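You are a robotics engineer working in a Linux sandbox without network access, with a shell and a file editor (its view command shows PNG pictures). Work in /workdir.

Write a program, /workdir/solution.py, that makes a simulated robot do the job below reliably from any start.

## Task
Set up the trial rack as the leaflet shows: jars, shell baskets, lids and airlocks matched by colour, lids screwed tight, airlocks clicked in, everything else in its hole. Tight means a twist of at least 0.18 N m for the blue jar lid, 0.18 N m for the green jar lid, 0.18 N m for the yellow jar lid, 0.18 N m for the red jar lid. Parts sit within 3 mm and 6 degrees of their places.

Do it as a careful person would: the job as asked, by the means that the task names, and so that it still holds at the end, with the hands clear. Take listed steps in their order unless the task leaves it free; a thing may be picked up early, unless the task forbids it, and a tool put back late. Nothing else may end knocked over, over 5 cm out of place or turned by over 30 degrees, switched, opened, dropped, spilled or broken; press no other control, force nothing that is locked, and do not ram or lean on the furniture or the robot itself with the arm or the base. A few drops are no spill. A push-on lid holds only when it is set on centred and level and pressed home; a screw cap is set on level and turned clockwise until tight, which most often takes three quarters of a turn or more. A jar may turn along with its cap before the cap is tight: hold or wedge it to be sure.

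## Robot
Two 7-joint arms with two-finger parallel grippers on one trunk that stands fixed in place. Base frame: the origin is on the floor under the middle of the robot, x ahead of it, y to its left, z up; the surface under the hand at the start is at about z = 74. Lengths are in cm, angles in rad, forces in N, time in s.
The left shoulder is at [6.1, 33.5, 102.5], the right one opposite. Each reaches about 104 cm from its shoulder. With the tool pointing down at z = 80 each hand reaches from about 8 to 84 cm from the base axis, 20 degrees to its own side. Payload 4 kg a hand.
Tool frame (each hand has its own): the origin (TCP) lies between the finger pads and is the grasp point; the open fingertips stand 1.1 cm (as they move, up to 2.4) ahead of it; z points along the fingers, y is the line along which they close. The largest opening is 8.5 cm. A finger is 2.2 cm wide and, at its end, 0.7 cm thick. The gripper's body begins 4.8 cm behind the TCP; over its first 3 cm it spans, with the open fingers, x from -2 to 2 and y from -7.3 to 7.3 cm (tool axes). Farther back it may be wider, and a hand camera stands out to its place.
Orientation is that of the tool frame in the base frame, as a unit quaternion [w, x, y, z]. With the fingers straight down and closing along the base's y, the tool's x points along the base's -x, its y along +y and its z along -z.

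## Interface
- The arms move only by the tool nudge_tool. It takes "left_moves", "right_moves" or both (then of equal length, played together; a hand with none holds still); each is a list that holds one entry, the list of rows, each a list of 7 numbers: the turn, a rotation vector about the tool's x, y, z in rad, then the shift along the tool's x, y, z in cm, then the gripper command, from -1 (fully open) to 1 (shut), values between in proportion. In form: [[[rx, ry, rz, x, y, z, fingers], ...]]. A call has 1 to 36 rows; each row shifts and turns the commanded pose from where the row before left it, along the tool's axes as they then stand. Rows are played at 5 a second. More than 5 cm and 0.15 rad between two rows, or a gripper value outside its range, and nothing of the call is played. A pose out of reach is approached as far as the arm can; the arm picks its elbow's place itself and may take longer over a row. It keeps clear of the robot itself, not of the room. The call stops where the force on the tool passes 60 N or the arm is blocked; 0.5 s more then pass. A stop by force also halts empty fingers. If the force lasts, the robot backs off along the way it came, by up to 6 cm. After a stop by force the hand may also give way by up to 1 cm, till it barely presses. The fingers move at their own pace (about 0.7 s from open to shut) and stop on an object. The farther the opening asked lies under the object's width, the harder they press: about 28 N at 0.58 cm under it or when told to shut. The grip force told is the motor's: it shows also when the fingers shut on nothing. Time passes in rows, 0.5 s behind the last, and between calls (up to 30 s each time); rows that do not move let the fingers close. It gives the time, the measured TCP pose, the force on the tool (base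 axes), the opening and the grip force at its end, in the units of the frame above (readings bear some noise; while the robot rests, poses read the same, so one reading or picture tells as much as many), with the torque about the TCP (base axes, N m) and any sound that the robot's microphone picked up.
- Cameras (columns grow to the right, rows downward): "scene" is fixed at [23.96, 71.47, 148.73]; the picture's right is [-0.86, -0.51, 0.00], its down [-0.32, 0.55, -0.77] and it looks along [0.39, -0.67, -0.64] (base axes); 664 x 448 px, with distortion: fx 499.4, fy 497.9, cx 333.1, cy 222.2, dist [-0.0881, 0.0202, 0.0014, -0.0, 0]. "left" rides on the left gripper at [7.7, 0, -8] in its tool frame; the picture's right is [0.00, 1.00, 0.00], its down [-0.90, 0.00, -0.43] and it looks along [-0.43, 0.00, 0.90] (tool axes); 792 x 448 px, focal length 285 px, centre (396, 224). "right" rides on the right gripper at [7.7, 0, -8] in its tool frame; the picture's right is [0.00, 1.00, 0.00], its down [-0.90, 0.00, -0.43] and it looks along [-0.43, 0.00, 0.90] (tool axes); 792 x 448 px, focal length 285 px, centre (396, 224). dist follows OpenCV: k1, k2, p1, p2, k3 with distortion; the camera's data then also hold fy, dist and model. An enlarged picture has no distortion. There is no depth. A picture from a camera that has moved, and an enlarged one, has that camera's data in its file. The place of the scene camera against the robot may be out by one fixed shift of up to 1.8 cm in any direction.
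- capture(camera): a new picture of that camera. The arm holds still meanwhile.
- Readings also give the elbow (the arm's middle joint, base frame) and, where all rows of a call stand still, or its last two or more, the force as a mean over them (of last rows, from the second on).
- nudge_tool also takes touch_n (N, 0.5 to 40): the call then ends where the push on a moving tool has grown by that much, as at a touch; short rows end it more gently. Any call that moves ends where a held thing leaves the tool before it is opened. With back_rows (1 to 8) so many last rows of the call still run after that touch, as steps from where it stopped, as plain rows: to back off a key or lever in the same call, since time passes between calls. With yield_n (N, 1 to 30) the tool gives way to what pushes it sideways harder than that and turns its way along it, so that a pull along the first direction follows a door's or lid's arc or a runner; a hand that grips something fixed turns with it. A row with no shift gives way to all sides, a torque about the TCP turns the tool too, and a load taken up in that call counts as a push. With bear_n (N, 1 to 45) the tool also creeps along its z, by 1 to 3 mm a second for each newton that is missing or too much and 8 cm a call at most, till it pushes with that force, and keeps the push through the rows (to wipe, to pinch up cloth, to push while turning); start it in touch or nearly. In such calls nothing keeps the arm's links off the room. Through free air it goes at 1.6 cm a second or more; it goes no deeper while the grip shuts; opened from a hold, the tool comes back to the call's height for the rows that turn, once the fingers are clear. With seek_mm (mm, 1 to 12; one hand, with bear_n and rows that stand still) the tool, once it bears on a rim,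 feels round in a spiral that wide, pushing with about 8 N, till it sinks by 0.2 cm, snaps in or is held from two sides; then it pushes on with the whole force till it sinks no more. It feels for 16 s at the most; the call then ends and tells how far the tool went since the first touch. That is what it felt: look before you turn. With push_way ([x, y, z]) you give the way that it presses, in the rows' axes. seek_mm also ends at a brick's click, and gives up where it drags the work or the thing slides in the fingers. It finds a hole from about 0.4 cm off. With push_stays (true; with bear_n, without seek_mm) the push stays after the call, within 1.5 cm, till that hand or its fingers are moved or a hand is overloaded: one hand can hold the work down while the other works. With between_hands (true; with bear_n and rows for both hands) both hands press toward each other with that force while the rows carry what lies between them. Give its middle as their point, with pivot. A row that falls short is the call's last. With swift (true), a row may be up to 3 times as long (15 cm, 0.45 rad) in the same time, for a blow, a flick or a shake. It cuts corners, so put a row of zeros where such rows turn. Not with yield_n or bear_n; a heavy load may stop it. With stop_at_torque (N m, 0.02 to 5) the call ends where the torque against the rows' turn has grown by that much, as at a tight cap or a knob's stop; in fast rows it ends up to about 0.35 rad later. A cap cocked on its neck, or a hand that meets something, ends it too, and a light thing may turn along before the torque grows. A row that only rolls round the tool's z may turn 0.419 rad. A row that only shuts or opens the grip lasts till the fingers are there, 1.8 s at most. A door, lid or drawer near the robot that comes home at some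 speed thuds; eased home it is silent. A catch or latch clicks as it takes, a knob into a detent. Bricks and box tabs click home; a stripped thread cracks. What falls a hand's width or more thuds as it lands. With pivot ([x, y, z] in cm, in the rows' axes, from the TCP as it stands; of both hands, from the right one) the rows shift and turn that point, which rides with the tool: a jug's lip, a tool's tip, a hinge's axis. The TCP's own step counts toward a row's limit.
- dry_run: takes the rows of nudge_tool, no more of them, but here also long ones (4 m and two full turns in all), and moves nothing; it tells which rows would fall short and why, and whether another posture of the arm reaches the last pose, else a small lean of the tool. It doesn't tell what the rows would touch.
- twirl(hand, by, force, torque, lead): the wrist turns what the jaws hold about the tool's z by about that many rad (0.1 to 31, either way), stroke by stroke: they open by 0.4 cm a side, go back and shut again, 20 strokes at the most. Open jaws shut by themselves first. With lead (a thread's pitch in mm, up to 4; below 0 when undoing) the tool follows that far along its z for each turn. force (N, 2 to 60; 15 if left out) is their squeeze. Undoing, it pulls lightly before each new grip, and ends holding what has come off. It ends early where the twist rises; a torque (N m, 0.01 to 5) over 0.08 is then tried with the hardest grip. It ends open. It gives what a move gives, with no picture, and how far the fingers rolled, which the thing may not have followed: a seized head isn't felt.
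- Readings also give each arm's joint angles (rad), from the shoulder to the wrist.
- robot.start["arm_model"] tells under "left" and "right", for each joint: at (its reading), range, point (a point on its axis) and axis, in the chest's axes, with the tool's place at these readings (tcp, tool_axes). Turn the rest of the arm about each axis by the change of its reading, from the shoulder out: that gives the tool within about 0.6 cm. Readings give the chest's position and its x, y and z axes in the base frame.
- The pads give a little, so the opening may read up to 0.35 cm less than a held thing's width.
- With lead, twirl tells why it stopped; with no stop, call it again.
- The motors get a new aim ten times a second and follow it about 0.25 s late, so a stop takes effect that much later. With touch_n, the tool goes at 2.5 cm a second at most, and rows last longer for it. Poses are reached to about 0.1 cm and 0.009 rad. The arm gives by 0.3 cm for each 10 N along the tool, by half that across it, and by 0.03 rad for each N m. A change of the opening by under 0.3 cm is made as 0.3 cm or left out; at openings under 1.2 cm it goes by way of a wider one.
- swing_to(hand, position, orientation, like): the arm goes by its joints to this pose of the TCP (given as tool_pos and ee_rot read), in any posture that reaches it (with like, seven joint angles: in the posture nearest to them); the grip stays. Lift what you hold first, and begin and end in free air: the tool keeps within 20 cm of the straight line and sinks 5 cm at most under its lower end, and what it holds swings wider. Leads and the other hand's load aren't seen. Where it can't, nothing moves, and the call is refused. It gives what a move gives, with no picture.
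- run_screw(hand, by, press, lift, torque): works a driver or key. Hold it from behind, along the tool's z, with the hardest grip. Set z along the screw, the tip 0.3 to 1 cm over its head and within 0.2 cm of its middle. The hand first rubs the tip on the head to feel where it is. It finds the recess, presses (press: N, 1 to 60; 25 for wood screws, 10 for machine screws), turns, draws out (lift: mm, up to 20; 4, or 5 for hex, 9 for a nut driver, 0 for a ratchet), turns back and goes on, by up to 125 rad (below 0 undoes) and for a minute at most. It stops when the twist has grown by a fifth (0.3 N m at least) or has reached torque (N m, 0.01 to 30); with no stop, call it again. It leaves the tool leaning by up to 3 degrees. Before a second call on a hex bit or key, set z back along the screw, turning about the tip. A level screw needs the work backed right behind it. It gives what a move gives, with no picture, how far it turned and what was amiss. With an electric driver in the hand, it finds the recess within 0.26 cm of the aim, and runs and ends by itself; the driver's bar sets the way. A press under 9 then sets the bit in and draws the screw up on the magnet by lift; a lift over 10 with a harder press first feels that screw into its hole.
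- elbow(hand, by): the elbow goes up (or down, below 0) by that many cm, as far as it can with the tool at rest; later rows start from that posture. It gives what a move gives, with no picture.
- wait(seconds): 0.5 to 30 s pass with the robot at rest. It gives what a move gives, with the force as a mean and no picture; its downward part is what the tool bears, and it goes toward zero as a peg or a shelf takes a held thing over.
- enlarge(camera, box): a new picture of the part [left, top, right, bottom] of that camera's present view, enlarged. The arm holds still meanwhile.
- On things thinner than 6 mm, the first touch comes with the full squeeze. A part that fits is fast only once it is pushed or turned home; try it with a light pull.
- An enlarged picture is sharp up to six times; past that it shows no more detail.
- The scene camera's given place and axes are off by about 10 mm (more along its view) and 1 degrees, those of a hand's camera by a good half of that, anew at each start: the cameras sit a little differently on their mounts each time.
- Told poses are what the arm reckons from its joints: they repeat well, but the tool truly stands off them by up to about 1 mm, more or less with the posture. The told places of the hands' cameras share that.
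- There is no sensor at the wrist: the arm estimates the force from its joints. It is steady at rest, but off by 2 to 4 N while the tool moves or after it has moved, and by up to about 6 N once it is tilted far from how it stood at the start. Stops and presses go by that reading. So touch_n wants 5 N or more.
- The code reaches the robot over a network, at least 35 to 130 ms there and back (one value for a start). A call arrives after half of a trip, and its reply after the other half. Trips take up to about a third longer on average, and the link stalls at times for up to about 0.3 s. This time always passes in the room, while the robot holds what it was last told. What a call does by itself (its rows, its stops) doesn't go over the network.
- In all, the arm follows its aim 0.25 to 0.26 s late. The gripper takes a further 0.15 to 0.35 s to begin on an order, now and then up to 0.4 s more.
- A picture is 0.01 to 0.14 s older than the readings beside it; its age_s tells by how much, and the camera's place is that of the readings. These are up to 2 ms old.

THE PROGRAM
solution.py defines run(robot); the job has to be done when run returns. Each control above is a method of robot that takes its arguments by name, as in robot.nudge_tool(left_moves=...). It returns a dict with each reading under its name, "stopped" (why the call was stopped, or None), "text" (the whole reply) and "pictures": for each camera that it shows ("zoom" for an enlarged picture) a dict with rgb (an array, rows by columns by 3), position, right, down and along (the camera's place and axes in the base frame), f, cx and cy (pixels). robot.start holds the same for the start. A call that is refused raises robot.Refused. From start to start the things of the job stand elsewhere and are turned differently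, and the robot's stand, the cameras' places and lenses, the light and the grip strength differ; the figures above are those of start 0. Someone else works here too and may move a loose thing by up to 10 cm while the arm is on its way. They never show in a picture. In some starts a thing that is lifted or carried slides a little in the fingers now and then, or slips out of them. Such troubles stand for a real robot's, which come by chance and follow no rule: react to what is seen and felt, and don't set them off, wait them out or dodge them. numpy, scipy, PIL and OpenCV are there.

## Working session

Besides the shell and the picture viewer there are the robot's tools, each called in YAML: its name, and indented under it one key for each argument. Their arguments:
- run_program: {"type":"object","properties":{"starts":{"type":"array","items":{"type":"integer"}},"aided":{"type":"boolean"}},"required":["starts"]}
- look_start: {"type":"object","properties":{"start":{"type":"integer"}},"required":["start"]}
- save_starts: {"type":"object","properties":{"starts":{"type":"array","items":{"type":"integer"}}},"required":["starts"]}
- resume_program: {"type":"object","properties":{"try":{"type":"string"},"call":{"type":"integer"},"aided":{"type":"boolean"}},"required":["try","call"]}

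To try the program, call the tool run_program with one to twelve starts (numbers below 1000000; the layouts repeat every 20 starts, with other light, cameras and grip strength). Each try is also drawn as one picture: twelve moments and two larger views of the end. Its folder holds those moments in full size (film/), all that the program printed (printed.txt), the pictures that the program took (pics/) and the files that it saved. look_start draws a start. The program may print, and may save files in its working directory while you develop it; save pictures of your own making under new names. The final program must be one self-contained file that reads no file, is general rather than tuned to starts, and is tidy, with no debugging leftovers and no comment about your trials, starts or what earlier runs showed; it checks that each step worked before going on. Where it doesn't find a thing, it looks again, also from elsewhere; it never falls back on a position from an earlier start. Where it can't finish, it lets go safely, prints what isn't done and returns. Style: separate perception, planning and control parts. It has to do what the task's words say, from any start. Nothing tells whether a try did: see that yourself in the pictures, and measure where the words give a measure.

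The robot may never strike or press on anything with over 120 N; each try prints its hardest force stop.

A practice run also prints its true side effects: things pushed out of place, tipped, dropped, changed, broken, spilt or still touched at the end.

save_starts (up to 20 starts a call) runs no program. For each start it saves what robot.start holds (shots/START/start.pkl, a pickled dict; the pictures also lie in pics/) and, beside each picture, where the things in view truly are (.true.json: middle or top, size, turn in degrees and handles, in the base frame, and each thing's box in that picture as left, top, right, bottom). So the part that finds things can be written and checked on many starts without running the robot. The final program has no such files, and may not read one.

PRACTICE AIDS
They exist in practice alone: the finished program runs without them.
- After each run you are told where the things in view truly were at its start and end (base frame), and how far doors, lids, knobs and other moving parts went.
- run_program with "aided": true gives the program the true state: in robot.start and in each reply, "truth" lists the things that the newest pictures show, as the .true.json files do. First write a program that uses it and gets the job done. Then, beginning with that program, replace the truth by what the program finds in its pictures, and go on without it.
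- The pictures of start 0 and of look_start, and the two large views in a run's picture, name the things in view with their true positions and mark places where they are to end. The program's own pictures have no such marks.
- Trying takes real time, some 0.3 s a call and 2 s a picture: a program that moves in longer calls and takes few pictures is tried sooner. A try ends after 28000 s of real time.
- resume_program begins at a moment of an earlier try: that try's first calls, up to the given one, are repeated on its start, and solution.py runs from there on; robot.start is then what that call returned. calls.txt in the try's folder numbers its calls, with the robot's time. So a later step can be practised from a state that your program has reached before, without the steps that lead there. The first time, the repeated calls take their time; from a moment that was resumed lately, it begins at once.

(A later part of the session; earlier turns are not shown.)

```bash
cd /workdir && cat src/60_control.py | head -330
```

```text
# ======================================================================================================
# Control
# ======================================================================================================

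class Mishap(Exception):
    """A step did not go as planned."""


class Body:
    """The arms and their cameras: turns tool poses into the robot's calls, and keeps the newest readings."""

    MAX_ROWS = 36
    PICTURE = np.array([792, 448])

    def __init__(self, robot):
        self.robot = robot
        self.arms = {hand: Kinematics(hand, robot.start) for hand in HANDS}
        self.tools, self.joints, self.openings = {}, {}, {}
        self.snaps, self.camera_offsets = 0, {hand: [] for hand in HANDS}
        self._note(robot.start)
        self.asked = dict(self.openings)

    def _note(self, reply):
        self.snaps += "snap" in reply["text"]
        for hand in HANDS:
            rot = Rotation.from_quat(np.roll(reply[f"{hand}_ee_rot"], -1)).as_matrix()
            self.tools[hand] = pose(reply[f"{hand}_tool_pos"], rot)
            self.joints[hand], self.openings[hand] = np.array(reply[f"{hand}_joint angles"]), reply[f"{hand}_opening"]
        return reply

    def play(self, hand, path, opening=None, **manner):
        """Takes the tool through poses, one a row, unless the call is stopped. Gives the last reply."""
        self.asked[hand] = self.asked[hand] if opening is None else opening
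        steps = inverse(np.concatenate([[self.tools[hand]], path[:-1]])) @ path
        fingers = np.clip(1 - 2 * self.asked[hand] / Gripper.MAX_OPENING, -1, 1)
        rows = np.c_[rotvec_of(steps[:, :3, :3]), steps[:, :3, 3], np.full(len(steps), fingers)]
        for batch in np.array_split(rows, 1 + (len(rows) - 1) // self.MAX_ROWS):
            reply = self._note(self.robot.nudge_tool(**{f"{hand}_moves": [batch.tolist()]}, **manner))
            if reply["stopped"]:
                break
        return reply

    def travel(self, hand, path, opening=None, **manner):
        """Follows a path that should be free."""
        reply = self.play(hand, path, opening, **manner)
        if reply["stopped"] or np.linalg.norm((self.tools[hand] - path[-1])[:3, 3]) > 1.0:
            raise Mishap(f"the {hand} hand did not get through ({reply['stopped'] or 'it fell short'})")

    def line_to(self, hand, end, step=3.5):
        return line(self.tools[hand], end, step)

    def rise(self, hand, by):
        return self.play(hand, self.line_to(hand, shifted(self.tools[hand], by * Z), 2.0))

    def stay(self, hand, opening=None, rows=1, **manner):
        return self.play(hand, np.tile(self.tools[hand], (rows, 1, 1)), opening, **manner)

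    def swing(self, hand, end):
        """Takes the arm by its joints to a pose, in its preferred posture. Tells whether there was such a way."""
        quaternion = np.roll(Rotation.from_matrix(end[:3, :3]).as_quat(), 1)
        try:
            self._note(self.robot.swing_to(hand=hand, position=end[:3, 3].tolist(), orientation=quaternion.tolist(),
                                           like=self.arms[hand].solve(end)[0][0].tolist()))
        except self.robot.Refused:
            return False
        return True

    def twirl(self, hand, by, torque):
        return self._note(self.robot.twirl(hand=hand, by=by, force=15, torque=torque, lead=10 * THREAD_PITCH))

    def _picture(self, hand, target):
        if target is None:
            return self.robot.capture(camera=hand)["pictures"][hand]
        local = apply(inverse(self.tools[hand] @ Gripper.CAMERA), [target])[0]
        half = self.PICTURE / 2 / np.clip(local[2] / Gripper.FOCAL / 0.045, 1.2, 5)
        centre = np.clip(local[:2] / local[2] * Gripper.FOCAL + self.PICTURE / 2, half, self.PICTURE - half)
        box = np.r_[centre - half, centre + half].round().astype(int).tolist()
        return self.robot.enlarge(camera=hand, box=box)["pictures"]["zoom"]

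    def shoot(self, hand, target=None):
        """All that a hand's camera sees, or what is around a point, enlarged. The camera's pose is told with less
        noise than the tool's, so the tool's is taken from it, by their usual offset."""
        picture = self._picture(hand, target)
        axes = np.transpose([picture[way] for way in ("right", "down", "along")])
        told = pose(picture["position"], Rotation.from_matrix(axes).as_matrix())
        self.camera_offsets[hand].append(twist_between(Gripper.CAMERA, inverse(self.tools[hand]) @ told, 0 * X))
        self.tools[hand] = told @ inverse(moved(Gripper.CAMERA, np.median(self.camera_offsets[hand], axis=0), 0 * X))
        return Shot(hand, picture, told, self.tools[hand], self._hulls(hand))

    def _hulls(self, hand):
        """Sets of points around those parts of the robot that a hand's camera may see."""
        other = other_hand(hand)
        blocks = [apply(self.tools[each], Gripper.fingers(self.openings[each]).reshape(-1, 8, 3)) for each in HANDS]
        housing = Gripper.body().reshape(-1, 8, 3)
        blocks += [apply(self.tools[hand], housing[:1]), apply(self.tools[other], housing)]
        elbow, wrist = self.arms[other].forward(self.joints[other][None])[1][0, [3, 5]]
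        blocks.append(np.linspace(elbow, wrist, 6)[:, None] + combinations(*3 * [(-4.5, 4.5)]))
        return np.concatenate(blocks)

    def holds_something(self, hand):
        return self.asked[hand] == 0 and self.openings[hand] > 0.2


class Lookout:
    """Takes the cameras round the table, and keeps the scene up to date."""

    # Places of the left tool (x, y, yaw and pitch in degrees); the right one takes their mirror images.
    FIRST_LOOKS = ((47, 20, 10, 10), (58, 10, 10, 15), (36, 30, 20, 0))                    # in the base frame
    ROUNDS = (((-12, 18, 5, 0), (-1, 19, 10, 15), (-3, 40, 25, 5),                         # about the rack
               (-18, 38, 60, -10), (-4, 28, 100, -25), (0, 20, 175, -10)),
              ((-20, 6, 20, 0), (-24, 28, 80, -5), (-12, 54, 70, 0),
               (4, 50, 40, 5), (8, 36, 150, -5), (2, 4, 90, 0)))

    def __init__(self, scene, body, planner):
        self.scene, self.body, self.planner = scene, body, planner
        self.balances, self.mounts = {}, {hand: np.eye(4) for hand in HANDS}

    def park(self, hand):
        """Takes an empty hand out of the way, and its arm into the preferred posture."""
        body, found = self.body, self.planner.route(hand, PARKS[hand], max(self.body.asked[hand], IDLE_OPENING))
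        if found:
            body.play(hand, found[0], IDLE_OPENING)
        if np.abs(body.joints[hand] - body.arms[hand].solve(PARKS[hand])[0][0]).max() < 0.45:
            return
        for end in (shifted(PARKS[hand], lift * Z) for lift in (2, 4, 7)):
            body.rise(hand, max(end[2, 3] - body.tools[hand][2, 3], 0))
            if body.swing(hand, end):
                return
            body.play(hand, body.line_to(hand, end))

    def view(self, hand, target=None):
        return View(self.body.shoot(hand, target), self.balances[hand], self.mounts[hand])

    def _tour(self, hand, origin, stations, balance=False):
        """Views from stations about a point; the first two may set the camera's colour balance."""
        shots = []
        for x, y, yaw, pitch in stations:
            rot = tool_rot(SIDE[hand] * np.radians(yaw)) @ turn(-np.radians(pitch) * Y)
            station = self.planner.within_reach(hand, pose(origin * [1, 1, 0] + [x, SIDE[hand] * y, 101], rot))
            found = self.planner.route(hand, station, IDLE_OPENING)
            if found:
                self.body.play(hand, found[0], IDLE_OPENING)
            shots.append(self.body.shoot(hand))
        self.park(hand)
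        if balance:
            self.balances[hand] = wood_balance([shot.picture["rgb"] for shot in shots[:2]])
        return [View(shot, self.balances[hand], self.mounts[hand]) for shot in shots]

    def _round(self, stations, balance=False):
        return [view for hand in HANDS for view in self._tour(hand, self.scene.rack.pose[:3, 3], stations, balance)]

    def find_rack(self):
        """Finds the rack, and by it how the cameras sit. Gives the views that were taken of it."""
        scene, views = self.scene, []
        for station in self.FIRST_LOOKS:
            views += [view for hand in HANDS for view in self._tour(hand, np.zeros(3), [station], balance=not views)]
            rough = find_rack(scene.rack, views, scene.rng)
            if rough is not None:
                scene.set_rack(rough)
                near_views = self._round(self.ROUNDS[0], balance=True)
                place, mounts, sightings = calibrate(scene.rack, near_views, scene.rng)
                if sightings >= 2:
                    self.mounts = mounts
                    scene.set_rack(place)
                    return near_views
        return None

    def survey(self, views=None):
        """Checks what is known and searches for the rest; looks from other places too if something is still missing."""
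        views = views or self._round(self.ROUNDS[0])
        self.scene.update(views)
        if not self.scene.is_complete():
            self.scene.update(views + self._round(self.ROUNDS[1]))

    def post(self, hand, target, beside):
        """Sends an idle hand to watch a point in line with the other hand's pads. Tells whether it got there."""
        across = beside[:3, 1] * np.copysign(1, beside[1, 1] * SIDE[hand] - 0.3 * beside[0, 1])
        path = self.planner.route_to_view(hand, target, unit(across - 0.3 * X), 0.7)
        if path is None:
            return False
        try:
            self.body.travel(hand, path)
        except Mishap:
            self.park(hand)
            return False
        return True

    def close_views(self, hand, target, watched, blockers):
        """The working hand's view and, if the other hand watches, its enlarged view; both set right by the rack."""
        views = [self.view(hand)] + ([self.view(other_hand(hand), target)] if watched else [])
        return [anchored(view, self.scene.rack, blockers) for view in views]


class Handler:
    """Takes up parts and sets them down, one hand at a time."""

    TOUCH, FIRM = 6.0, 14.0
    TAPS = ((0.15, 0), (-0.15, 0), (0.08, 0.18), (-0.08, -0.18), (-0.08, 0.18), (0.08, -0.18), (0.3, 0), (-0.3, 0))

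    def __init__(self, scene, body, planner, lookout):
        self.scene, self.body, self.planner, self.lookout = scene, body, planner, lookout
        self.hand, self.load, self.watched = HANDS[0], None, False

    # ---- taking up

    def _last_look(self, part):
        """Fits a part to a close view. Gives those of it and its loose neighbours that are not where they were."""
        scene, view, axis = self.scene, self.lookout.view(self.hand), part.pose[:3, 2]
        loose = [other for other in scene.located() if other is not part and not scene.is_engaged(other)]
        lost = scene.revise([view], [other for other in loose if np.linalg.norm(other.middle - part.middle) < 18])
        doubt = spread(0.3, 0.002, 0.03, 0.06) if axis[2] > 0.999 else spread(0.3, 0.03, 0.1, 0.06)
        stayed = scene.refit(part, [view], doubt) and angle_between(axis, part.pose[:3, 2]) < 0.4
        return lost + [part] * (not stayed)

    def _reach(self, part, pick):
        """Brings the open fingers round a part. Where the last look has raised doubts before, and a survey has
        then found the part in the same place, that survey counts."""
        body, hand, surveyed = self.body, pick.hand, {each: each.pose for each in self.scene.parts}
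        self.hand, is_confirmed = hand, bool(self.planner.failed_picks(part))
        found = self.planner.route(hand, self.planner.lookout(part, pick), pick.opening)
        if not found:
            raise Mishap(f"there is no way to the {part.name}")
        body.travel(hand, found[0], pick.opening)
        for lost in self._last_look(part):
            if not is_confirmed:
                raise Mishap(f"the {lost.name} is not where it was")
            lost.pose = surveyed[lost]
        body.travel(hand, body.line_to(hand, pick.hover(part)))
        if body.play(hand, body.line_to(hand, part.pose @ pick.grasp, 0.48), touch_n=self.TOUCH + 2)["stopped"]:
            part.lose()
            raise Mishap(f"the fingers met something on their way to the {part.name}")

    def take(self, part, pick):
        self._reach(part, pick)
        self.body.stay(self.hand, 0)
        if abs(self.body.openings[self.hand] - pick.grip.width + 0.1) > 0.35:
            self.body.stay(self.hand, pick.opening)
            part.lose()
            raise Mishap(f"the fingers did not get hold of the {part.name}")
        self.load, part.pose = Load(part, inverse(pick.grasp), pick.grip), None
        self.scene.handled.add(part)
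        self.scene.fastened.discard(part)

    # ---- setting down

    def _carry(self, path, **manner):
        self.body.travel(self.hand, path, **manner)
        self._check_hold()

    def _check_hold(self):
        if not self.body.holds_something(self.hand):
            raise Mishap(f"the {self.load.part.name} slipped out of the fingers")

    def _bring(self, berth):
        """Carries the load over a berth; where it has to fit in there, the other hand comes to watch."""
        self.dismiss_watcher()
        path = self.planner.route_to_berth(self.hand, self.load, berth)
        if path is None:
            raise Mishap(f"there is no way to set the {self.load.part.name} down")
        self._carry(path)
        if berth.lead_in:
            tool = self.body.tools[self.hand]
            self.watched = self.lookout.post(other_hand(self.hand), self.load.at(tool).pose[:3, 3], tool)

    def _measure(self):
        """Looks how the load sits in the fingers, and gives it at its true pose."""
        self._check_hold()
        held, solids = self.load.at(self.body.tools[self.hand]), self.scene.solids()
        own, *others = self.lookout.close_views(self.hand, held.pose[:3, 3], self.watched, solids + [held])
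        views = [own.variant(own.all_labels), *others]
        place, support = fit_held(self.load.at(own.tool), own.tool, views, solids, self.scene.rng)
        if support > 0.5:
            self.load.pose = inverse(own.tool) @ place
        return self.load.at(own.tool)

    def _line_up(self, berth):
        """Sets the load exactly over its berth, and gives the tool's pose that will seat it."""
        for _ in range(5):
            goal = berth.correction(self._measure()) @ self.body.tools[self.hand]
            over = shifted(goal, (berth.lead_in + HOVER) * Z)
            error = twist_between(self.body.tools[self.hand], over, 0 * X)
            size = max(np.linalg.norm(error[:2]), abs(error[2]) / 2, 8 * np.linalg.norm(error[3:]))
            if size > 1.5:
                self._bring(berth)
                continue
            self._carry(self.body.line_to(self.hand, over))
            if size < 0.35:
                return goal
        raise Mishap(f"the {self.load.part.name} could not be lined up")

    def _touch(self, goal):
        """Goes down till the load meets something; gives how far the tool then is over its goal."""
        self.body.play(self.hand, self.body.line_to(self.hand, shifted(goal, -1.5 * Z), 0.3), touch_n=self.TOUCH)
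        self._check_hold()
        return self.body.tools[self.hand][2, 3] - goal[2, 3]

    def _bear(self, goal, force, **manner):
        """Presses straight down and eases off again; gives how far the tool then is over its goal."""
        down = (self.body.tools[self.hand][:3, :3].T @ -Z).tolist()
        self.body.stay(self.hand, rows=6, bear_n=force, push_way=down, **manner)
        self.body.stay(self.hand, rows=4, bear_n=self.TOUCH - 1, push_way=down)
        self._check_hold()
        return self.body.tools[self.hand][2, 3] - goal[2, 3]

    def _click_in(self, goal, force):
        snaps = self.body.snaps
        for extra in (0, 5):
            if self.body.snaps == snaps:
                self._bear(goal, force + extra)

    def _tap_round(self, goal, berth, gap):
        """Touches down here and there about the goal, till the load sinks in. Gives the gap that is left."""
        for offset in self.TAPS:
            if gap < berth.lead_in / 2:
                break
            aim, height = shifted(goal, berth.pose[:3, :2] @ offset), max(gap, berth.lead_in) + 0.4
            self.body.rise(self.hand, height - gap)
            self._carry(self.body.line_to(self.hand, shifted(aim, height * Z)))
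            gap = self._touch(aim)
        return gap

    def _insert(self, goal, berth, attempt):
        """Lowers the load and pushes it home; tells whether it went in. On a rim it taps or feels round, by turns."""
        snaps, gap = self.body.snaps, self._touch(goal)
        if attempt > 0 and berth.lead_in / 2 < gap < berth.lead_in + 0.6:
            gap = self._tap_round(goal, berth, gap) if attempt % 2 else self._bear(goal, self.FIRM, seek_mm=3)
        went_in = -0.7 < gap < berth.lead_in / 2
        if went_in and berth.push and self.body.snaps == snaps:
            self._click_in(goal, berth.push)
```

```bash
cd /workdir && cat src/60_control.py | tail -n +331
```

```text
        elif went_in and gap > 0.2:
            self._bear(goal, self.FIRM)
        if berth.push and self.body.snaps > snaps:
            self.scene.fastened.add(self.load.part)
            return True
        return went_in

    def _let_go(self, berth):
        """Opens the fingers, lifts them off and looks whether the part has stayed."""
        part, grip = self.load.part, self.load.grip
        part.pose, self.load = self.load.at(self.body.tools[self.hand]).pose, None
        self.body.stay(self.hand, grip.width + 2 * RELEASE_GAP)
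        part.pose = berth.correction(part) @ part.pose
        self._leave(part)

    def _leave(self, part):
        top = apply(part.pose, part.model.skin)[:, 2].max()
        self.body.rise(self.hand, top + 5.0 - self.body.tools[self.hand][2, 3])
        views = self.lookout.close_views(self.hand, part.middle, self.watched, self.scene.solids())
        if not self.scene.refit(part, views, spread(0.2, 0.03, 0.3, 0.05)):
            raise Mishap(f"the {part.name} did not stay where it was put")

    def place(self, berth):
        self._bring(berth)
        for attempt in range(6):
            goal = self._line_up(berth)
            if self._insert(goal, berth, attempt) if berth.lead_in else self._touch(goal) < 1.0:
                return self._let_go(berth)
            self._carry(self.body.line_to(self.hand, shifted(goal, (berth.lead_in + HOVER) * Z), 1.5))
        raise Mishap(f"the {self.load.part.name} did not go in")

    def press_home(self, part, pick):
        """Grips a part that is in line with its seat but not home, and pushes it down."""
        berth, snaps = self.planner.berth(part), self.body.snaps
        gap = self.scene.height_over_seat(part)
        self.take(part, pick)
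        goal = shifted(self.body.tools[self.hand], -gap * Z)
        if berth.push:
            self._click_in(goal, berth.push)
        else:
            self._bear(goal, self.FIRM)
        if self.body.snaps > snaps:
            self.scene.fastened.add(part)
        self._let_go(berth)

    # ---- screwing

    def _twirl(self):
        """Lets the wrist turn the lid, till the twist rises twice running."""
        stops = 0
        for _ in range(5):
            stops = stops + 1 if "torque asked for" in self.body.twirl(self.hand, 12, LID_TORQUE)["text"] else 0
            if stops == 2:
                return True
        return False

    def _stroke(self, lid, screwing):
        """Turns the lid stroke by stroke with a leaning tool, till the twist rises, and at once so in the next one."""
        body, hand, stopped = self.body, self.hand, False
        for _ in range(14):
            frames = lid.pose @ screwing.stroke
            frames = shifted(frames, -np.outer(np.arange(len(frames)), Z) * THREAD_PITCH / len(AZIMUTHS))
            body.stay(hand, 0)
            path = np.concatenate([line(a, b, roll=0.05) for a, b in zip(frames, frames[1:])])
            stopped, stopped_before = body.play(hand, path, stop_at_torque=LID_TORQUE)["stopped"], stopped
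            body.stay(hand, screwing.pick.opening)
            reached = np.argmin(np.linalg.norm(frames[:, :3, 0] - body.tools[hand][:3, 0], axis=1))
            lid.pose = shifted(lid.pose, (frames[reached] - frames[0])[2, 3] * Z)
            if stopped and stopped_before and reached <= 1:
                return True
            back = lid.pose @ screwing.stroke[reached::-1]
            body.travel(hand, np.concatenate([line(a, b) for a, b in zip([body.tools[hand], *back], back)]))
        return False

    def screw_down(self, lid, screwing):
        """Turns a lid till it is tight; that counts only at the end of its thread."""
        self._reach(lid, screwing.pick)
        start = self.body.tools[self.hand][2, 3]
        lid_pose = lid.pose
        tight = self._twirl() if screwing.upright else self._stroke(lid, screwing)
        lid.pose = shifted(lid_pose, (self.body.tools[self.hand][2, 3] - start) * Z)
        self.body.stay(self.hand, screwing.pick.opening)
        self._leave(lid)
        if tight and self.scene.height_over_seat(lid) < LID_TIGHT_SEAT - LID.seat + 0.2:
            self.scene.fastened.add(lid)

    # ---- leaving off

    def dismiss_watcher(self):
        if self.watched:
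            self.watched = False
            self.lookout.park(other_hand(self.hand))

    def withdraw(self):
        self.dismiss_watcher()
        self.lookout.park(self.hand)

    def recover(self):
        """After a mishap: sets down what is still held, frees the fingers and withdraws."""
        body, hand = self.body, self.hand
        if self.load:
            body.stay(hand, rows=4)
            held = self.load.at(body.tools[hand])
            self.load.part.last_pose = held.pose
            for rest in self.planner.resting_places(held, held.middle):
                if self.load and body.holds_something(hand):
                    with contextlib.suppress(Mishap):
                        self.place(rest)
        if self.load and body.holds_something(hand):
            self.dismiss_watcher()
            body.play(hand, body.line_to(hand, shifted(body.tools[hand], -25 * Z), 0.5), touch_n=self.TOUCH)
            body.stay(hand, body.openings[hand] + 2 * RELEASE_GAP)
        self.load = None
        body.rise(hand, max(98 - body.tools[hand][2, 3], 0))
        for each in (other_hand(hand), hand):
            self.lookout.park(each)
        self.watched = False
```

```bash
cd /workdir && cat src/50_planning.py
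```

```text
# ======================================================================================================
# Planning
# ======================================================================================================

AZIMUTHS = np.linspace(0, 2 * np.pi, 24, endpoint=False)
TRAVEL_FLOOR = Rack.BOARD + 11.0        # what travels stays over this height, and so over any loose part
HOVER = 2.0                             # a held part is measured this far over what takes it
RELEASE_GAP = 0.45                      # by which each finger leaves a part
IDLE_OPENING = 1.4
PARKS = {hand: pose([38, 48 * SIDE[hand], 106], tool_rot(2.0 * SIDE[hand])) for hand in HANDS}


@dataclass
class Berth:
    """Where a part is to come to rest, and how far it goes down after it first meets what takes it."""
    pose: np.ndarray
    lead_in: float = 0
    push: float = 0

    def correction(self, held):
        """The least motion that takes a part from its pose into the berth."""
        local = (inverse(self.pose) @ held.pose)[:3, :3]
        yaw = rotvec_of(turn(swing(local[:, 2], Z)) @ local)[2]
        if held.kind.likeness:
            pitch = 2 * np.pi / held.kind.likeness
            yaw = round(yaw / pitch) * pitch
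        return spun(self.pose, [yaw])[0] @ inverse(held.pose)


@dataclass
class Load:
    """A part in a hand: its pose in the tool frame, and the grip."""
    part: Thing
    pose: np.ndarray
    grip: Grip

    def at(self, tool):
        return self.part.at(tool @ self.pose)


@dataclass
class Pick:
    """A way to take up a part, and the tool's pose that will then bring it to its berth."""
    cost: float
    hand: str
    grip: Grip
    tilt: float
    opening: float
    grasp: np.ndarray           # the tool's pose in the part's frame
    release: np.ndarray = None

    def hover(self, part):
        """The tool's pose over the part, from which it comes down as steeply as the part between its pads allows."""
        tool = part.pose @ self.grasp
        way = unit(Z - tool[2, 1] * tool[:3, 1])
        height = max(apply(part.pose, part.model.skin)[:, 2].max() + 5.0, TRAVEL_FLOOR + 2.0)
        return shifted(tool, (height - tool[2, 3]) / way[2] * way)


@dataclass
class Move:
    part: Thing
    pick: Pick
    berth: Berth


@dataclass
class Screwing:
    """A way to turn a lid: the tool's poses along one clockwise stroke. An upright tool leaves that to the wrist."""
    pick: Pick
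    stroke: np.ndarray
    upright: bool


def tightness_cost(clearance):
    return np.where(clearance < 0.05, np.inf, np.interp(clearance, [0.05, 0.2, 0.4, 0.7], [5, 2, 0.6, 0]))


def grasps(grip, tilt):
    """Tool poses in a part's frame at each of the azimuths, leant about the line along which the fingers close."""
    rots = turn(np.outer(AZIMUTHS, Z)) @ turn(tilt * Y) @ TOOL_DOWN
    return pose(grip.height * Z - (Gripper.tip(grip.width) - grip.overlap) * rots[:, :, 2], rots)


class Planner:
    """Chooses grasps, viewpoints and routes that the arms can follow and that keep clear of the scene."""

    TILTS = np.radians([0, *np.outer([10, 20, 30, 40, 50, 62, 75, 90, 105, 120, 135], [1, -1]).ravel()])

    def __init__(self, scene, body):
        self.scene, self.body = scene, body
        self.setbacks = []          # each a part as it lay, and the pick that did not work on it

    # ---- room and reach

    def clearance(self, tools, skin, but=None):
        """For each tool pose, the room that is left around a set of points which ride with it."""
        points, spare = apply(tools, skin[0]), skin[1]
        room = points[..., 2] - Rack.TABLE + 0.25
        if self.scene.rack.pose is not None:
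            local = apply(inverse(self.scene.rack.pose), points)
            room = np.minimum(room, box_distance(local, *Rack.BOARD_CORNERS) + 0.25)
            room = np.minimum(room, np.minimum(34 - local[..., 0], 76 - np.abs(local[..., 1])))
        if self.scene.leaflet.pose is not None:
            local = apply(inverse(self.scene.leaflet.pose), points)
            room = np.minimum(room, self.scene.leaflet.model.distance(local) - 0.4)
        low, high = points.min((0, 1)) - 3, points.max((0, 1)) + 3
        for solid in self.scene.solids(but):
            if box_distance(solid.middle, low, high) < solid.model.radius:
                near = np.all(np.abs(points - solid.middle) < solid.model.radius + 3, axis=-1)
                room[near] = np.minimum(room[near], solid.model.distance(apply(inverse(solid.pose), points[near])))
        return (room - spare).min(-1)

    def _way_clearance(self, tools, ways, skin, but):
        """The same, for poses that are reached from the given directions."""
        room = self.clearance(tools, skin, but)
        for distance in (1.3, 2.8, 4.5):
            open_ = room > 0
            if open_.any():
                room[open_] = np.minimum(room[open_], self.clearance(shifted(tools, distance * ways)[open_], skin, but))
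        return room

    def _leeway(self, hand, postures):
        """For each posture, the room that the arm has towards the other arm, and its wrist towards the trunk."""
        arms, other = self.body.arms, other_hand(hand)
        own, others = arms[hand].skeleton(postures), arms[other].skeleton(self.body.joints[other][None])[0]
        between = np.linalg.norm(own[:, :, None] - others, axis=-1) - Kinematics.GIRTH[:, None] - Kinematics.GIRTH
        return np.minimum(between.min((1, 2)), np.linalg.norm(own[:, -1, :2], axis=1) - 24)

    def _reach_cost(self, hand, tools, wanted):
        cost = np.full(len(tools), np.inf)
        if wanted.any():
            postures, margin = self.body.arms[hand].solve(tools[wanted])
            margin = np.minimum(margin, 0.1 * self._leeway(hand, postures))
            cost[wanted] = np.where(margin < 0, np.inf, np.interp(margin, [0, 0.15, 0.4], [1.0, 0.3, 0]))
        return cost

    @staticmethod
    def _raised(tools, points, floor=TRAVEL_FLOOR):
        return shifted(tools, np.maximum(floor - apply(tools, points)[..., 2].min(-1), 0)[..., None] * Z)

    # ---- routes

    def route(self, hand, end, opening, load=None, start=None, joints=None):
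        """Tool poses up, across and down to a pose, and the posture there; None if there is no such way."""
        start, joints = (self.body.tools[hand], self.body.joints[hand]) if start is None else (start, joints)
        points, spare = Gripper.skin(round(opening, 1), round(opening, 1))
        if load:
            points = np.concatenate([points, apply(load.pose, load.part.model.skin)])
            spare = np.pad(spare, (0, len(points) - len(spare)))
        least_leeway = min(0, self._leeway(hand, joints[None])[0] - 1.5)
        for rider in [load.pose[:3, :3], TOOL_DOWN] if load else [TOOL_DOWN]:
            for across in level_lines(start, end, rider):
                for rise in (0, 2, 4.5, 7.5, 11):
                    top = self._raised(np.concatenate([[start], across]), points, TRAVEL_FLOOR + rise)
                    if self.clearance(top, (points, spare), load and load.part).min() > 1.0:
                        corners = [start, *top, end]
                        steps = [line(a, b, 4.5, 0.145) for a, b in zip(corners, corners[1:])]
                        path = np.concatenate([steps[0], top[:1], *steps[1:-1], top[-1:], steps[-1]])
                        postures = self.body.arms[hand].follow(joints, path)
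                        if postures is not None and self._leeway(hand, postures).min() > least_leeway:
                            return path, postures[-1]
                        break
        return None

    def within_reach(self, hand, tool):
        """The pose, or the nearest one that the arm can take in its preferred posture."""
        inward = unit((self.body.arms[hand].shoulder - tool[:3, 3]) * [1, 1, 0])
        tries = combinations(np.arange(0, 16, 2.0), np.arange(0, 0.9, 0.15))
        shifts, yaws = tries[np.argsort(tries @ [1, 15], kind="stable")].T
        tools = pose(tool[:3, 3] + np.outer(shifts, inward), turn(np.outer(SIDE[hand] * yaws, Z)) @ tool[:3, :3])
        return tools[np.argmax(self.body.arms[hand].solve(tools)[1] > 0.08)]

    def lookout(self, part, pick):
        """A pose near the pick's hover from which the camera sees the part well; of a jar, only the side tells."""
        hover, skin = pick.hover(part), Gripper.skin(pick.opening, pick.opening)
        ahead, aside, pitch = combinations((3, 6, 0, -4), (0, 7, -7), (0, 0.3, -0.3, 0.6, -0.6)).T
        shifts = (np.outer(ahead, hover[:3, 0]) + np.outer(aside, hover[:3, 1])) * [1, 1, 0]
        tools, halfway = (shifted(hover @ pose(rot=turn(np.outer(share * pitch, Y))), share * shifts)
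                          for share in (1, 0.5))
        cameras = tools @ Gripper.CAMERA
        right, down, along = apply(inverse(cameras), [part.middle])[:, 0].T
        lowest = np.where(aside == 0, 0.42, 0.1)
        usable = (np.abs(right) < 0.7 * along) & (down > -0.5 * along) & (down < lowest * along)
        slant = np.arccos(np.abs(unit(part.middle - cameras[:, :3, 3]) @ part.pose[:3, 2]).clip(0, 1))
        cost = 10 * np.maximum((0.52 if part.kind is JAR else 0.3) - slant, 0)
        cost += 0.04 * np.hypot(ahead - 3, aside) + 0.7 * np.abs(pitch)
        cost += self._reach_cost(pick.hand, tools, usable)
        return next((tools[k] for k in np.argsort(cost)[:np.isfinite(cost).sum()]
                     if self.clearance(np.array([tools[k], halfway[k]]), skin).min() > 1.0), hover)

    def route_to_view(self, hand, target, wanted, elevation):
        """A route to where the hand's camera sees a point, as nearly as may be from the wanted level direction."""
        bearings = np.radians([0, -20, 20, -40, 40, -65, 65, -90, 90, -130, 130])
        aside, steeper, distance, yaw, lean = combinations(bearings, (0, 0.2), (30, 37, 44), AZIMUTHS[::2], (0, 0.35)).T
        level = turn(np.outer(aside, Z)) @ unit(wanted * [1, 1, 0])
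        slope = (elevation + steeper)[:, None]
        eyes = target + distance[:, None] * (level * np.cos(slope) + Z * np.sin(slope))
        rots = tool_rot(yaw, lean[:, None] * np.cross(Z, level))
        tools = pose(eyes - rots @ Gripper.CAMERA[:3, 3], rots)
        local = apply(inverse(tools @ Gripper.CAMERA), [target])[:, 0]
        right, down = local[:, :2].T / np.maximum(local[:, 2], 1)
        usable = (np.abs(right) < 0.95) & (down > -0.5) & (down < np.where(np.abs(right) > 0.7, 0.2, -0.05))
        yawing = np.arccos(np.clip(rots[:, :, 0] @ self.body.tools[hand][:3, 0], -1, 1))
        cost = np.abs(aside) + 1.5 * steeper + 0.02 * distance + 0.15 * yawing + 0.3 * lean
        cost += self._reach_cost(hand, tools, usable)
        for k in np.argsort(cost)[:25]:
            if np.isfinite(cost[k]) and self.clearance(tools[k:k + 1], Gripper.skin(1.4, 1.4))[0] > 1.5:
                found = self.route(hand, tools[k], self.body.asked[hand])
                if found:
                    return found[0]
        return None

    # ---- grasps

    def _release_cost(self, part, grip, tools):
        skin = Gripper.skin(round(grip.width + 2 * RELEASE_GAP, 1), grip.width)
        return tightness_cost(self._way_clearance(tools, Z, skin, part) + 0.15)

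    def _over_berth(self, part, berth, tools):
        """The tool's poses when it brings the part in over the berth."""
        lowest = apply(berth.pose, part.model.skin)[:, 2].min()
        return shifted(tools, max(TRAVEL_FLOOR - lowest, berth.lead_in + HOVER) * Z)

    def _picks_with(self, part, berth, grip, gap, tilt):
        frames, opening, count = grasps(grip, tilt), round(grip.width + 2 * gap, 1), len(AZIMUTHS)
        takes, releases = part.pose @ frames, berth.pose @ frames
        allowed = (np.abs(takes[:, 2, 1]) < 0.6) & (takes[:, 2, 2] < 0.2)
        if grip.quarters:
            allowed &= np.isin(np.arange(count), np.array(grip.quarters) * count // 4)
        points, spare = Gripper.skin(grip.width, grip.width)
        pad_room = part.model.distance(apply(frames[allowed], points))
        allowed[allowed] = np.all(pad_room > np.where(spare > 0, 0.18, -0.13), axis=1)
        if not allowed.any():
            return []
        take_cost = np.full(count, np.inf)
        ways = unit(Z - takes[:, 2:3, 1] * takes[:, :3, 1])
        open_skin = Gripper.skin(opening, grip.width)
        take_cost[allowed] = tightness_cost(self._way_clearance(takes[allowed], ways[allowed], open_skin, part))
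        steps = np.arange(count) - np.arange(count)[:, None]
        paired = np.isfinite(take_cost)[:, None] & (steps % (count // (part.kind.likeness or count)) == 0)
        if not paired.any():
            return []
        release_cost = np.full(count, np.inf)
        release_cost[paired.any(0)] = self._release_cost(part, grip, releases[paired.any(0)])
        lifted = shifted(takes, max(TRAVEL_FLOOR - apply(part.pose, part.model.skin)[:, 2].min(), 0) * Z)
        turning = np.arccos(np.clip(takes[:, :3, 0] @ releases[:, :3, 0].T, -1, 1))
        picks = []
        for hand in HANDS:
            wanted = np.isfinite(take_cost) & np.isfinite(release_cost).any()
            taking = take_cost + self._reach_cost(hand, lifted, wanted)
            releasing = release_cost + self._reach_cost(hand, self._over_berth(part, berth, releases),
                                                        np.isfinite(release_cost) & np.isfinite(taking).any())
            crossing = max(-SIDE[hand] * (part.middle[1] - self.scene.rack.pose[1, 3]), 0) / 15
            costs = np.where(paired, taking[:, None] + releasing + 0.12 * turning + crossing, np.inf)
            for a, b in zip(*np.unravel_index(np.argsort(costs, axis=None)[:3], costs.shape)):
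                if np.isfinite(costs[a, b]):
                    picks.append(Pick(costs[a, b], hand, grip, tilt, opening, frames[a], releases[b]))
        return picks

    def failed_picks(self, part):
        """Those that have been tried in vain on a part where it now is."""
        return [pick for then, pick in self.setbacks
                if then.name == part.name and np.linalg.norm(then.middle - part.middle) < 1.5]

    def _grip_cost(self, part, grip, tilt):
        doubt = sum(1.5 / (1 + 4 * abs(tilt - pick.tilt)) for pick in self.failed_picks(part) if pick.grip == grip)
        return grip.cost + 2.0 * abs(tilt) ** 1.2 + doubt

    def picks(self, part, berth, limit=np.inf):
        """Ways to take a part to a berth that cost less than the limit, the best first."""
        options = sorted(((self._grip_cost(part, grip, tilt) + narrow, grip, gap, tilt) for grip in part.kind.grips
                          for gap, narrow in ((0.8, 0), (0.45, 0.3)) for tilt in self.TILTS),
                         key=lambda option: option[0])
        waiting = []
        for base, *option in options:
            while waiting and waiting[0].cost <= min(base, limit):
                yield waiting.pop(0)
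            if base < limit:
                waiting += [replace(pick, cost=pick.cost + base) for pick in self._picks_with(part, berth, *option)]
                waiting.sort(key=lambda pick: pick.cost)
        yield from (pick for pick in waiting if pick.cost < limit)

    def can_follow(self, part, berth, pick):
        """Whether the arm gets through the whole of a pick from its present posture."""
        arm, take, hover = self.body.arms[pick.hand], part.pose @ pick.grasp, pick.hover(part)
        lookout = self.lookout(part, pick)
        coming = self.route(pick.hand, lookout, pick.opening)
        postures = coming and arm.follow(coming[1], [*line(lookout, hover), *line(hover, take)])
        if postures is None:
            return False
        load, over = Load(part, inverse(pick.grasp), pick.grip), shifted(pick.release, (berth.lead_in + HOVER) * Z)
        carrying = self.route(pick.hand, over, pick.grip.width, load, take, postures[-1])
        return bool(carrying) and arm.follow(carrying[1], line(over, pick.release)) is not None

    def route_to_berth(self, hand, load, berth):
        """A route that ends with the load hovering over its berth."""
        ways = load.part.kind.likeness or len(AZIMUTHS)
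        tools = spun(berth.pose, np.arange(ways) * 2 * np.pi / ways) @ inverse(load.pose)
        overs = shifted(tools, (berth.lead_in + HOVER) * Z)
        cost = self._release_cost(load.part, load.grip, tools)
        cost += 0.12 * np.arccos(np.clip(tools[:, :3, 0] @ self.body.tools[hand][:3, 0], -1, 1))
        cost += np.minimum(self._reach_cost(hand, self._over_berth(load.part, berth, tools), np.isfinite(cost)), 3)
        for k in np.argsort(cost)[:np.isfinite(cost).sum()]:
            found = self.route(hand, overs[k], load.grip.width, load)
            if found and self.body.arms[hand].follow(found[1], line(overs[k], tools[k])) is not None:
                return found[0]
        return None

    def resting_places(self, part, near):
        """Berths on free spots of the board, standing and lying; the nearer to a point, the sooner."""
        grid = combinations(np.arange(-16, 4.1, 2), np.arange(-36, 36.1, 2), [Rack.BOARD - Rack.TOP])
        spots = apply(self.scene.rack.pose, grid)
        room = np.full(len(spots), 9.0)
        for solid in self.scene.solids(part):
            outline = apply(solid.pose, solid.model.skin)
            room = np.minimum(room, np.linalg.norm((spots[:, None] - outline)[..., :2], axis=-1).min(1))
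        room[Rack.floor(grid) == 0] = 0
        merit = np.where(room > part.model.radius + 1, room - 0.06 * np.linalg.norm(spots - near, axis=1), -np.inf)
        rots = [] if part.kind in (AIRLOCK, FUNNEL) else [np.eye(3)]
        rots += [turn(yaw * Z) @ turn(np.pi / 2 * Y) for yaw in np.radians([180, 135, 225, 90, 270])]
        for _ in range(3):
            if np.isfinite(merit.max()):
                spot = spots[merit.argmax()]
                merit[np.linalg.norm(spots - spot, axis=1) < 16] = -np.inf
                for rot in rots:
                    foot = spot - rot @ part.model.middle * [1, 1, 0]
                    yield Berth(pose(foot - (part.model.skin @ rot[2]).min() * Z, rot))

    def berth(self, part):
        return Berth(self.scene.seat(part), part.kind.entry - part.kind.seat, part.kind.push)

    def best_move(self, part, berth, limit=np.inf):
        picks = itertools.islice(self.picks(part, berth, limit), 15)
        return next((Move(part, pick, berth) for pick in picks if self.can_follow(part, berth, pick)), None)

    def detour(self, part):
        """A move to a resting place, if possible to one from which the part can go on to its seat."""
        best, best_cost = None, np.inf
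        for rest in self.resting_places(part, part.middle):
            move = self.best_move(part, rest, best_cost)
            if move:
                onward = self.best_move(part.at(rest.pose), self.berth(part), min(best_cost - move.pick.cost, 20))
                cost = move.pick.cost + (onward.pick.cost if onward else 20)
                if cost < best_cost:
                    best, best_cost = move, cost
        return best

    def next_move(self, parts):
        """The easiest move of one of the parts to its seat; else one that rests a part or its neighbour elsewhere."""
        best = None
        for part in parts:
            best = self.best_move(part, self.berth(part), best.pick.cost if best else 7) or best
            if best and best.pick.cost < 1:
                break
        neighbours = [other for other in self.scene.located() if other not in parts and not self.scene.is_engaged(other)
                      and any(np.linalg.norm(other.middle - part.middle) < 9 for part in parts)]
        return best or next(filter(None, map(self.detour, parts + neighbours)), None)

    def screwings(self, lid):
        """Ways to screw a lid down, the best first."""
        grip, count = LID.grips[0], len(AZIMUTHS)
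        opening = round(grip.width + 2 * RELEASE_GAP, 1)
        for tilt in np.radians([0, 6, -6, 10, -10, 15, -15, 22, -22]):
            frames, found = grasps(grip, tilt), []
            clear = self.clearance(shifted(lid.pose @ frames, -0.6 * Z), Gripper.skin(opening, grip.width), lid) > 0.05
            for hand in HANDS:
                cost = self._reach_cost(hand, shifted(lid.pose @ frames, 3.5 * Z), clear)
                for first in range(count):
                    stroke = (first - np.arange(9 if tilt == 0 else 7)) % count
                    if np.isfinite(cost[stroke]).all():
                        crossing = -0.02 * SIDE[hand] * (lid.pose[1, 3] - self.scene.rack.pose[1, 3])
                        yawing = 0.1 * angle_between((lid.pose @ frames[first])[:3, 0], self.body.tools[hand][:3, 0])
                        pick = Pick(cost[stroke].max() + crossing + yawing, hand, grip, tilt, opening, frames[first])
                        found.append(Screwing(pick, frames[stroke], tilt == 0 and clear.all()))
            for screwing in sorted(found, key=lambda screwing: screwing.pick.cost)[:4]:
                coming = self.route(screwing.pick.hand, self.lookout(lid, screwing.pick), opening)
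                arm = self.body.arms[screwing.pick.hand]
                if coming and arm.follow(coming[1], lid.pose @ screwing.stroke) is not None:
                    yield screwing
```

```bash
cd /workdir && grep -l -i "marker" runs/*/printed.txt | wc -l; grep -i -h "Looking again.*marker" runs/*/printed.txt | sort | uniq -c; grep -i "Looking again.*marker" runs/*/printed.txt | cut -c1-150; echo; cat tools/dev.py; echo ------; cat tools/r_swing.py; echo -----; cat tools/t_rackmove.py; echo ----; cat tools/build.py
```

```text
7
      1 Looking again: the marker did not go in.
      4 Looking again: the marker is not to be seen.
runs/013_start12/printed.txt:Looking again: the marker did not go in.
runs/013_start12/printed.txt:Looking again: the marker is not to be seen.
runs/013_start12/printed.txt:Looking again: the marker is not to be seen.
runs/015_start42/printed.txt:Looking again: the marker is not to be seen.
runs/015_start42/printed.txt:Looking again: the marker is not to be seen.

# ---- development logging (never part of the final program)
import pickle as _pickle, time as _time
np.set_printoptions(precision=2,suppress=True,linewidth=200)
_G=globals(); _S={'t':0,'n':0,'pics':0,'truth':{}}
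_TN={'funnel':'small pink funnel','bottle':'small vinegar bottle','marker':'batch marker','cup':'dosing cup'}
def _tname(p): return _TN.get(p.name) or f"{p.colour} "+{'jar':'trial jar','basket':'shell basket','lid':'jar lid','airlock':'airlock'}[p.kind.name]
_f=open('dev.txt','w')
def _p(*a):
    print(f"[{_S['n']} {_S['t']:.0f}s]",*a,file=_f,flush=True)
def _tr(p):
    t=_S['truth'].get(_tname(p))
    return f" truth{np.array(t['centre'])} tilt{t['tilt']} yaw{t['yaw']}" if t else ''
def _desc(p):
    return f"{p.name} "+('None' if p.pose is None else f"{p.middle} tilt{np.degrees(angle_between(p.pose[:3,2],Z)):.1f} yaw{np.degrees(rotvec_of(p.pose[:3,:3])[2]):.0f}")+_tr(p)
class _Robot:
    def __init__(s,r): s._r=r; s.start=r.start; s.Refused=r.Refused
    def __getattr__(s,name):
        def call(**kw):
            r=getattr(s._r,name)(**kw); _S['n']+=1; _S['t']=r.get('time_s',_S['t'])
            if 'truth' in r: _S['truth']={t['name']:t for t in r['truth']}
            for p in r.get('pictures',{}).values(): p['index']=_S['pics']; _S['pics']+=1
            extra=[l for l in r['text'].split('\n') if l and not l.startswith(('left_','right_','chest','time_s','left joints','right joints'))]
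            opts={k:v for k,v in kw.items() if not k.endswith('_moves') and k not in('like','orientation','position','push_way')}
            if name not in('capture','enlarge') and (extra or set(opts)-{'touch_n','hand'}):
                h=kw.get('hand') or ('left' if 'left_moves' in kw else 'right')
                _p('  call',name,h,opts,r[h+'_tool_pos'],'F',r[h+'_ft_force'],'T',r[h+'_torque'],'o',r[h+'_opening'],['touch' if 'force on the tool changed' in e else e[:150] for e in extra])
            return r
        return call
def _wrap(owner,name,after=None,before=None):
    fn=owner[name] if isinstance(owner,dict) else getattr(owner,name)
    def w(*a,**k):
        pre=before(*a,**k) if before else None
        t=_time.process_time()
        try: r=fn(*a,**k)
        except Mishap as m:
            if not getattr(m,'told',0): _p('MISHAP',m); m.told=1
            raise
        _S['dt']=_time.process_time()-t
        if after: after(r,pre,*a,**k)
        return r
    if isinstance(owner,dict): owner[name]=w
    else: setattr(owner,name,w)
def _dump(tag,obj): _pickle.dump(obj,open(f"{tag}_{_S['n']}.pkl",'wb'))
def _state(sc): return dict(rack=sc.rack.pose,leaflet=sc.leaflet.pose,parts={p.name:p.pose for p in sc.parts},handled=[p.name for p in sc.handled])
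_wrap(_G,'anchored',lambda r,pre,view,rack,b:_p('  anchor',view.hand,'none' if r is view else (twist_between(rack.pose,r.camera@inverse(view.camera)@rack.pose,0*X)*[1,1,1,57,57,57])))
_wrap(_G,'fit_held',lambda r,pre,th,tool,views,b,rng:_p('  held',len(views),'sup %.2f'%r[1],'in tool',twist_between(inverse(tool)@th.pose,inverse(tool)@r[0],th.model.middle)*[1,1,1,57,57,57],_desc(th.at(r[0]))))
_wrap(_G,'calibrate',lambda r,pre,*a:_p('calibrate',r[0][:3,3],r[2],{h:twist_between(np.eye(4),m,0*X)*[1,1,1,57,57,57] for h,m in r[1].items()}))
def _refit_pre(sc,part,views,doubt): return part.pose
def _refit(r,pre,sc,part,views,doubt):
    place,ev=fit_edges(part.at(pre if part.pose is None else part.pose),views,sc.solids(part),doubt,(8,5,3,2,2) if part.pose is None else (2,))
    _p('  refit',len(views),'sup %.2f n%d share %.2f'%(ev.support,ev.expected,colour_share(part.at(place),views,sc.solids(part))),twist_between(pre,place,part.model.middle)*[1,1,1,57,57,57],_desc(part),'over %.2f'%sc.height_over_seat(part))
_wrap(Scene,'refit',_refit,_refit_pre)
_wrap(Scene,'revise',lambda r,pre,*a:r and _p('  LOST',[p.name+_tr(p) for p in r]))
_wrap(Scene,'update',lambda r,pre,sc,views:_p('update %.0fs'%_S['dt'],len(views),'missing',[p.name for p in sc.parts if p.pose is None],'found',[_desc(p) for p in sc.parts if p.pose is not None and p.name in pre and (len(pre)<20 or p.pose[2,2]<.999)]),lambda sc,views:[p.name for p in sc.parts if p.pose is None])
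_wrap(Planner,'next_move',lambda r,pre,pl,parts:_p('MOVE %.1fs'%_S['dt'],r and (_desc(r.part),r.pick.hand,'cost %.1f tilt %.0f'%(r.pick.cost,np.degrees(np.arccos(np.clip(-r.pick.grasp[2,2],-1,1)))),r.pick.grip.height,r.pick.opening,'seat' if r.berth.lead_in else f'REST {r.berth.pose[:3,3]} {r.berth.pose[:3,2]}')))
_wrap(Handler,'_touch',lambda r,pre,h,goal:_p('  touch gap %.2f'%r))
_wrap(Handler,'_bear',lambda r,pre,h,goal,f,**k:_p('  bear',f,k,'gap %.2f'%r))
_wrap(Handler,'take',lambda r,pre,h,part,pick:_p('  took',h.body.openings[h.hand]))
_wrap(Handler,'screw_down',lambda r,pre,h,lid,s:_p('SCREWED',lid.name,s.upright,lid in h.scene.fastened))
_wrap(Handler,'press_home',before=lambda h,part,pick:_p('PRESS',part.name))
_wrap(Lookout,'post',lambda r,pre,*a:r or _p('  NO WATCHER'))
_wrap(View,'__init__',lambda r,pre,v,shot,balance,*a:v.__dict__.update(pic_no=shot.picture['index'],balance=balance))
_cases=[]
def _case(kind,views,**kw):
    _cases.append(dict(kind=kind,n=_S['n'],views=[(v.pic_no,v.hand,v.balance,v.camera,v.tool,v.hulls.astype('f4')) for v in views],state=_state(_S['job'].scene),truth=_S['truth'],**kw))
_wrap(_G,'fit_held',before=lambda th,tool,views,b,rng:_case('held',views,part=th.name,pose=th.pose,tool=tool))
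_wrap(Scene,'refit',before=lambda sc,part,views,doubt:_case('refit',views,part=part.name,doubt=doubt))
_wrap(Scene,'update',before=lambda sc,views:_case('update',views))
_wrap(Job,'__init__',lambda r,pre,job,robot:_S.update(job=job))
def _checkpoint(job,parts):
    _dump('state',dict(_state(job.scene),fastened=[p.name for p in job.scene.fastened],mounts=job.lookout.mounts,balances=job.lookout.balances,attempts={p.name:n for p,n in job.attempts.items()},arm_model=job.body.robot.start['arm_model']))
    _pickle.dump(_cases,open('cases.pkl','wb'))
_wrap(Job,'advance',before=_checkpoint)
def _restore(robot,file):
    st=_pickle.load(open(file,'rb')); robot.start=dict(robot.start)
    robot.start['arm_model']=st.get('arm_model') or _pickle.load(open('/workdir/shots/0/start.pkl','rb'))['arm_model']
    job=Job(robot); sc=job.scene; sc.set_rack(st['rack']); sc.leaflet.pose=st['leaflet']
    for p in sc.parts:
        p.pose=st['parts'][p.name]
        if p.name in st['handled']: sc.handled.add(p)
        if p.name in st.get('fastened',st.get('tight')): sc.fastened.add(p)
    job.lookout.mounts,job.lookout.balances=st['mounts'],st['balances']; job.body.asked={h:1.4 for h in HANDS}
    return job
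_run=run
def run(robot):
    try:
        if robot.start['time_s']>1: resumed(_Robot(robot))
        else: _run(_Robot(robot))
    finally:
        _p('END cpu %.0f'%_time.process_time()); _pickle.dump(_cases,open('cases.pkl','wb'))
------
def resumed(robot):
    job=_restore(robot,'/workdir/runs/021_start81/state_391.pkl'); b=job.body; h='right'
    print('tool',b.tools[h][:3,3],rotvec_of(b.tools[h][:3,:3]@TOOL_DOWN.T),'joints',b.joints[h],'pref',b.arms[h].solve(PARKS[h])[0][0])
    print('left',b.tools['left'][:3,3],b.joints['left'])
    def sw(end):
        q=np.roll(Rotation.from_matrix(end[:3,:3]).as_quat(),1)
        try:
            r=b._note(robot.swing_to(hand=h,position=end[:3,3].tolist(),orientation=q.tolist(),like=b.arms[h].solve(end)[0][0].tolist()))
            print('ok',end[:3,3],b.joints[h]); return True
        except robot.Refused as e:
            print('refused',end[:3,3],e); return False
    for end in (PARKS[h],shifted(PARKS[h],2*Z),shifted(PARKS[h],8*Z),shifted(PARKS[h],[10,0,8])):
        if sw(end): break
-----
from lib import *
import sys,glob,json
from PIL import Image
for d in sys.argv[1:]:
    js=sorted(glob.glob(f'/workdir/runs/{d}/pics/*.json'),key=lambda s:int(s.split('/')[-1].split('_')[0]))
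    js=[j for j in js if j.endswith(('left.json','right.json')) and not j.split('/')[-1].startswith('000')]
    def shot(j):
        c=json.load(open(j)); c['rgb']=np.array(Image.open(j[:-5]+'.png').convert('RGB')); hand='left' if 'left' in j.split('/')[-1] else 'right'
        told=pose(c['position'],Rotation.from_matrix(np.transpose([c[w] for w in('right','down','along')])).as_matrix()); tool=told@inverse(Gripper.CAMERA)
        return Shot(hand,c,told,tool,np.concatenate([apply(tool,Gripper.fingers(o).reshape(-1,8,3)) for o in(1.4,4,6.5)]))
    S=[shot(j) for j in js[:14]]; bal={h:wood_balance([s.picture['rgb'] for s in S[2:] if s.hand==h][:2]) for h in HANDS}
    V=[View(s,bal[s.hand],np.eye(4)) for s in S]; rng=np.random.default_rng(0); rack=Thing('rack',Rack())
    rack.pose=find_rack(rack,V[:2],rng); rack.pose,mounts,n=calibrate(rack,V[2:],rng)
    out=[]
    for j in js[14:]:
        s=shot(j); v=View(s,bal[s.hand],mounts[s.hand])
        p,ev=fit_edges(rack,[v],[],spread(0.3,0.002,0.05,0.02),(8,6,4,3,2))
        if ev.fitting>130: out.append(f"{j.split('/')[-1].split('_')[0]}:{np.degrees(rotvec_of(p[:3,:3]@rack.pose[:3,:3].T)[2]):.1f}")
    print(d,' '.join(out)); print([l.split()[0] for l in open(f'/workdir/runs/{d}/calls.txt') if 'twirl' in l])
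----
#!/usr/bin/env python3
"""build.py [extra files...]: concatenates src/*.py (+ extras) into solution.py and lib.py"""
import glob,sys,os
os.chdir('/workdir')
body=''.join(open(f).read() for f in sorted(glob.glob('src/[0-9]*.py')))
open('tools/lib.py','w').write(body)
open('solution.py','w').write(body.rstrip('\n')+'\n'+''.join('\n\n'+open(f).read() for f in sys.argv[1:]))
```

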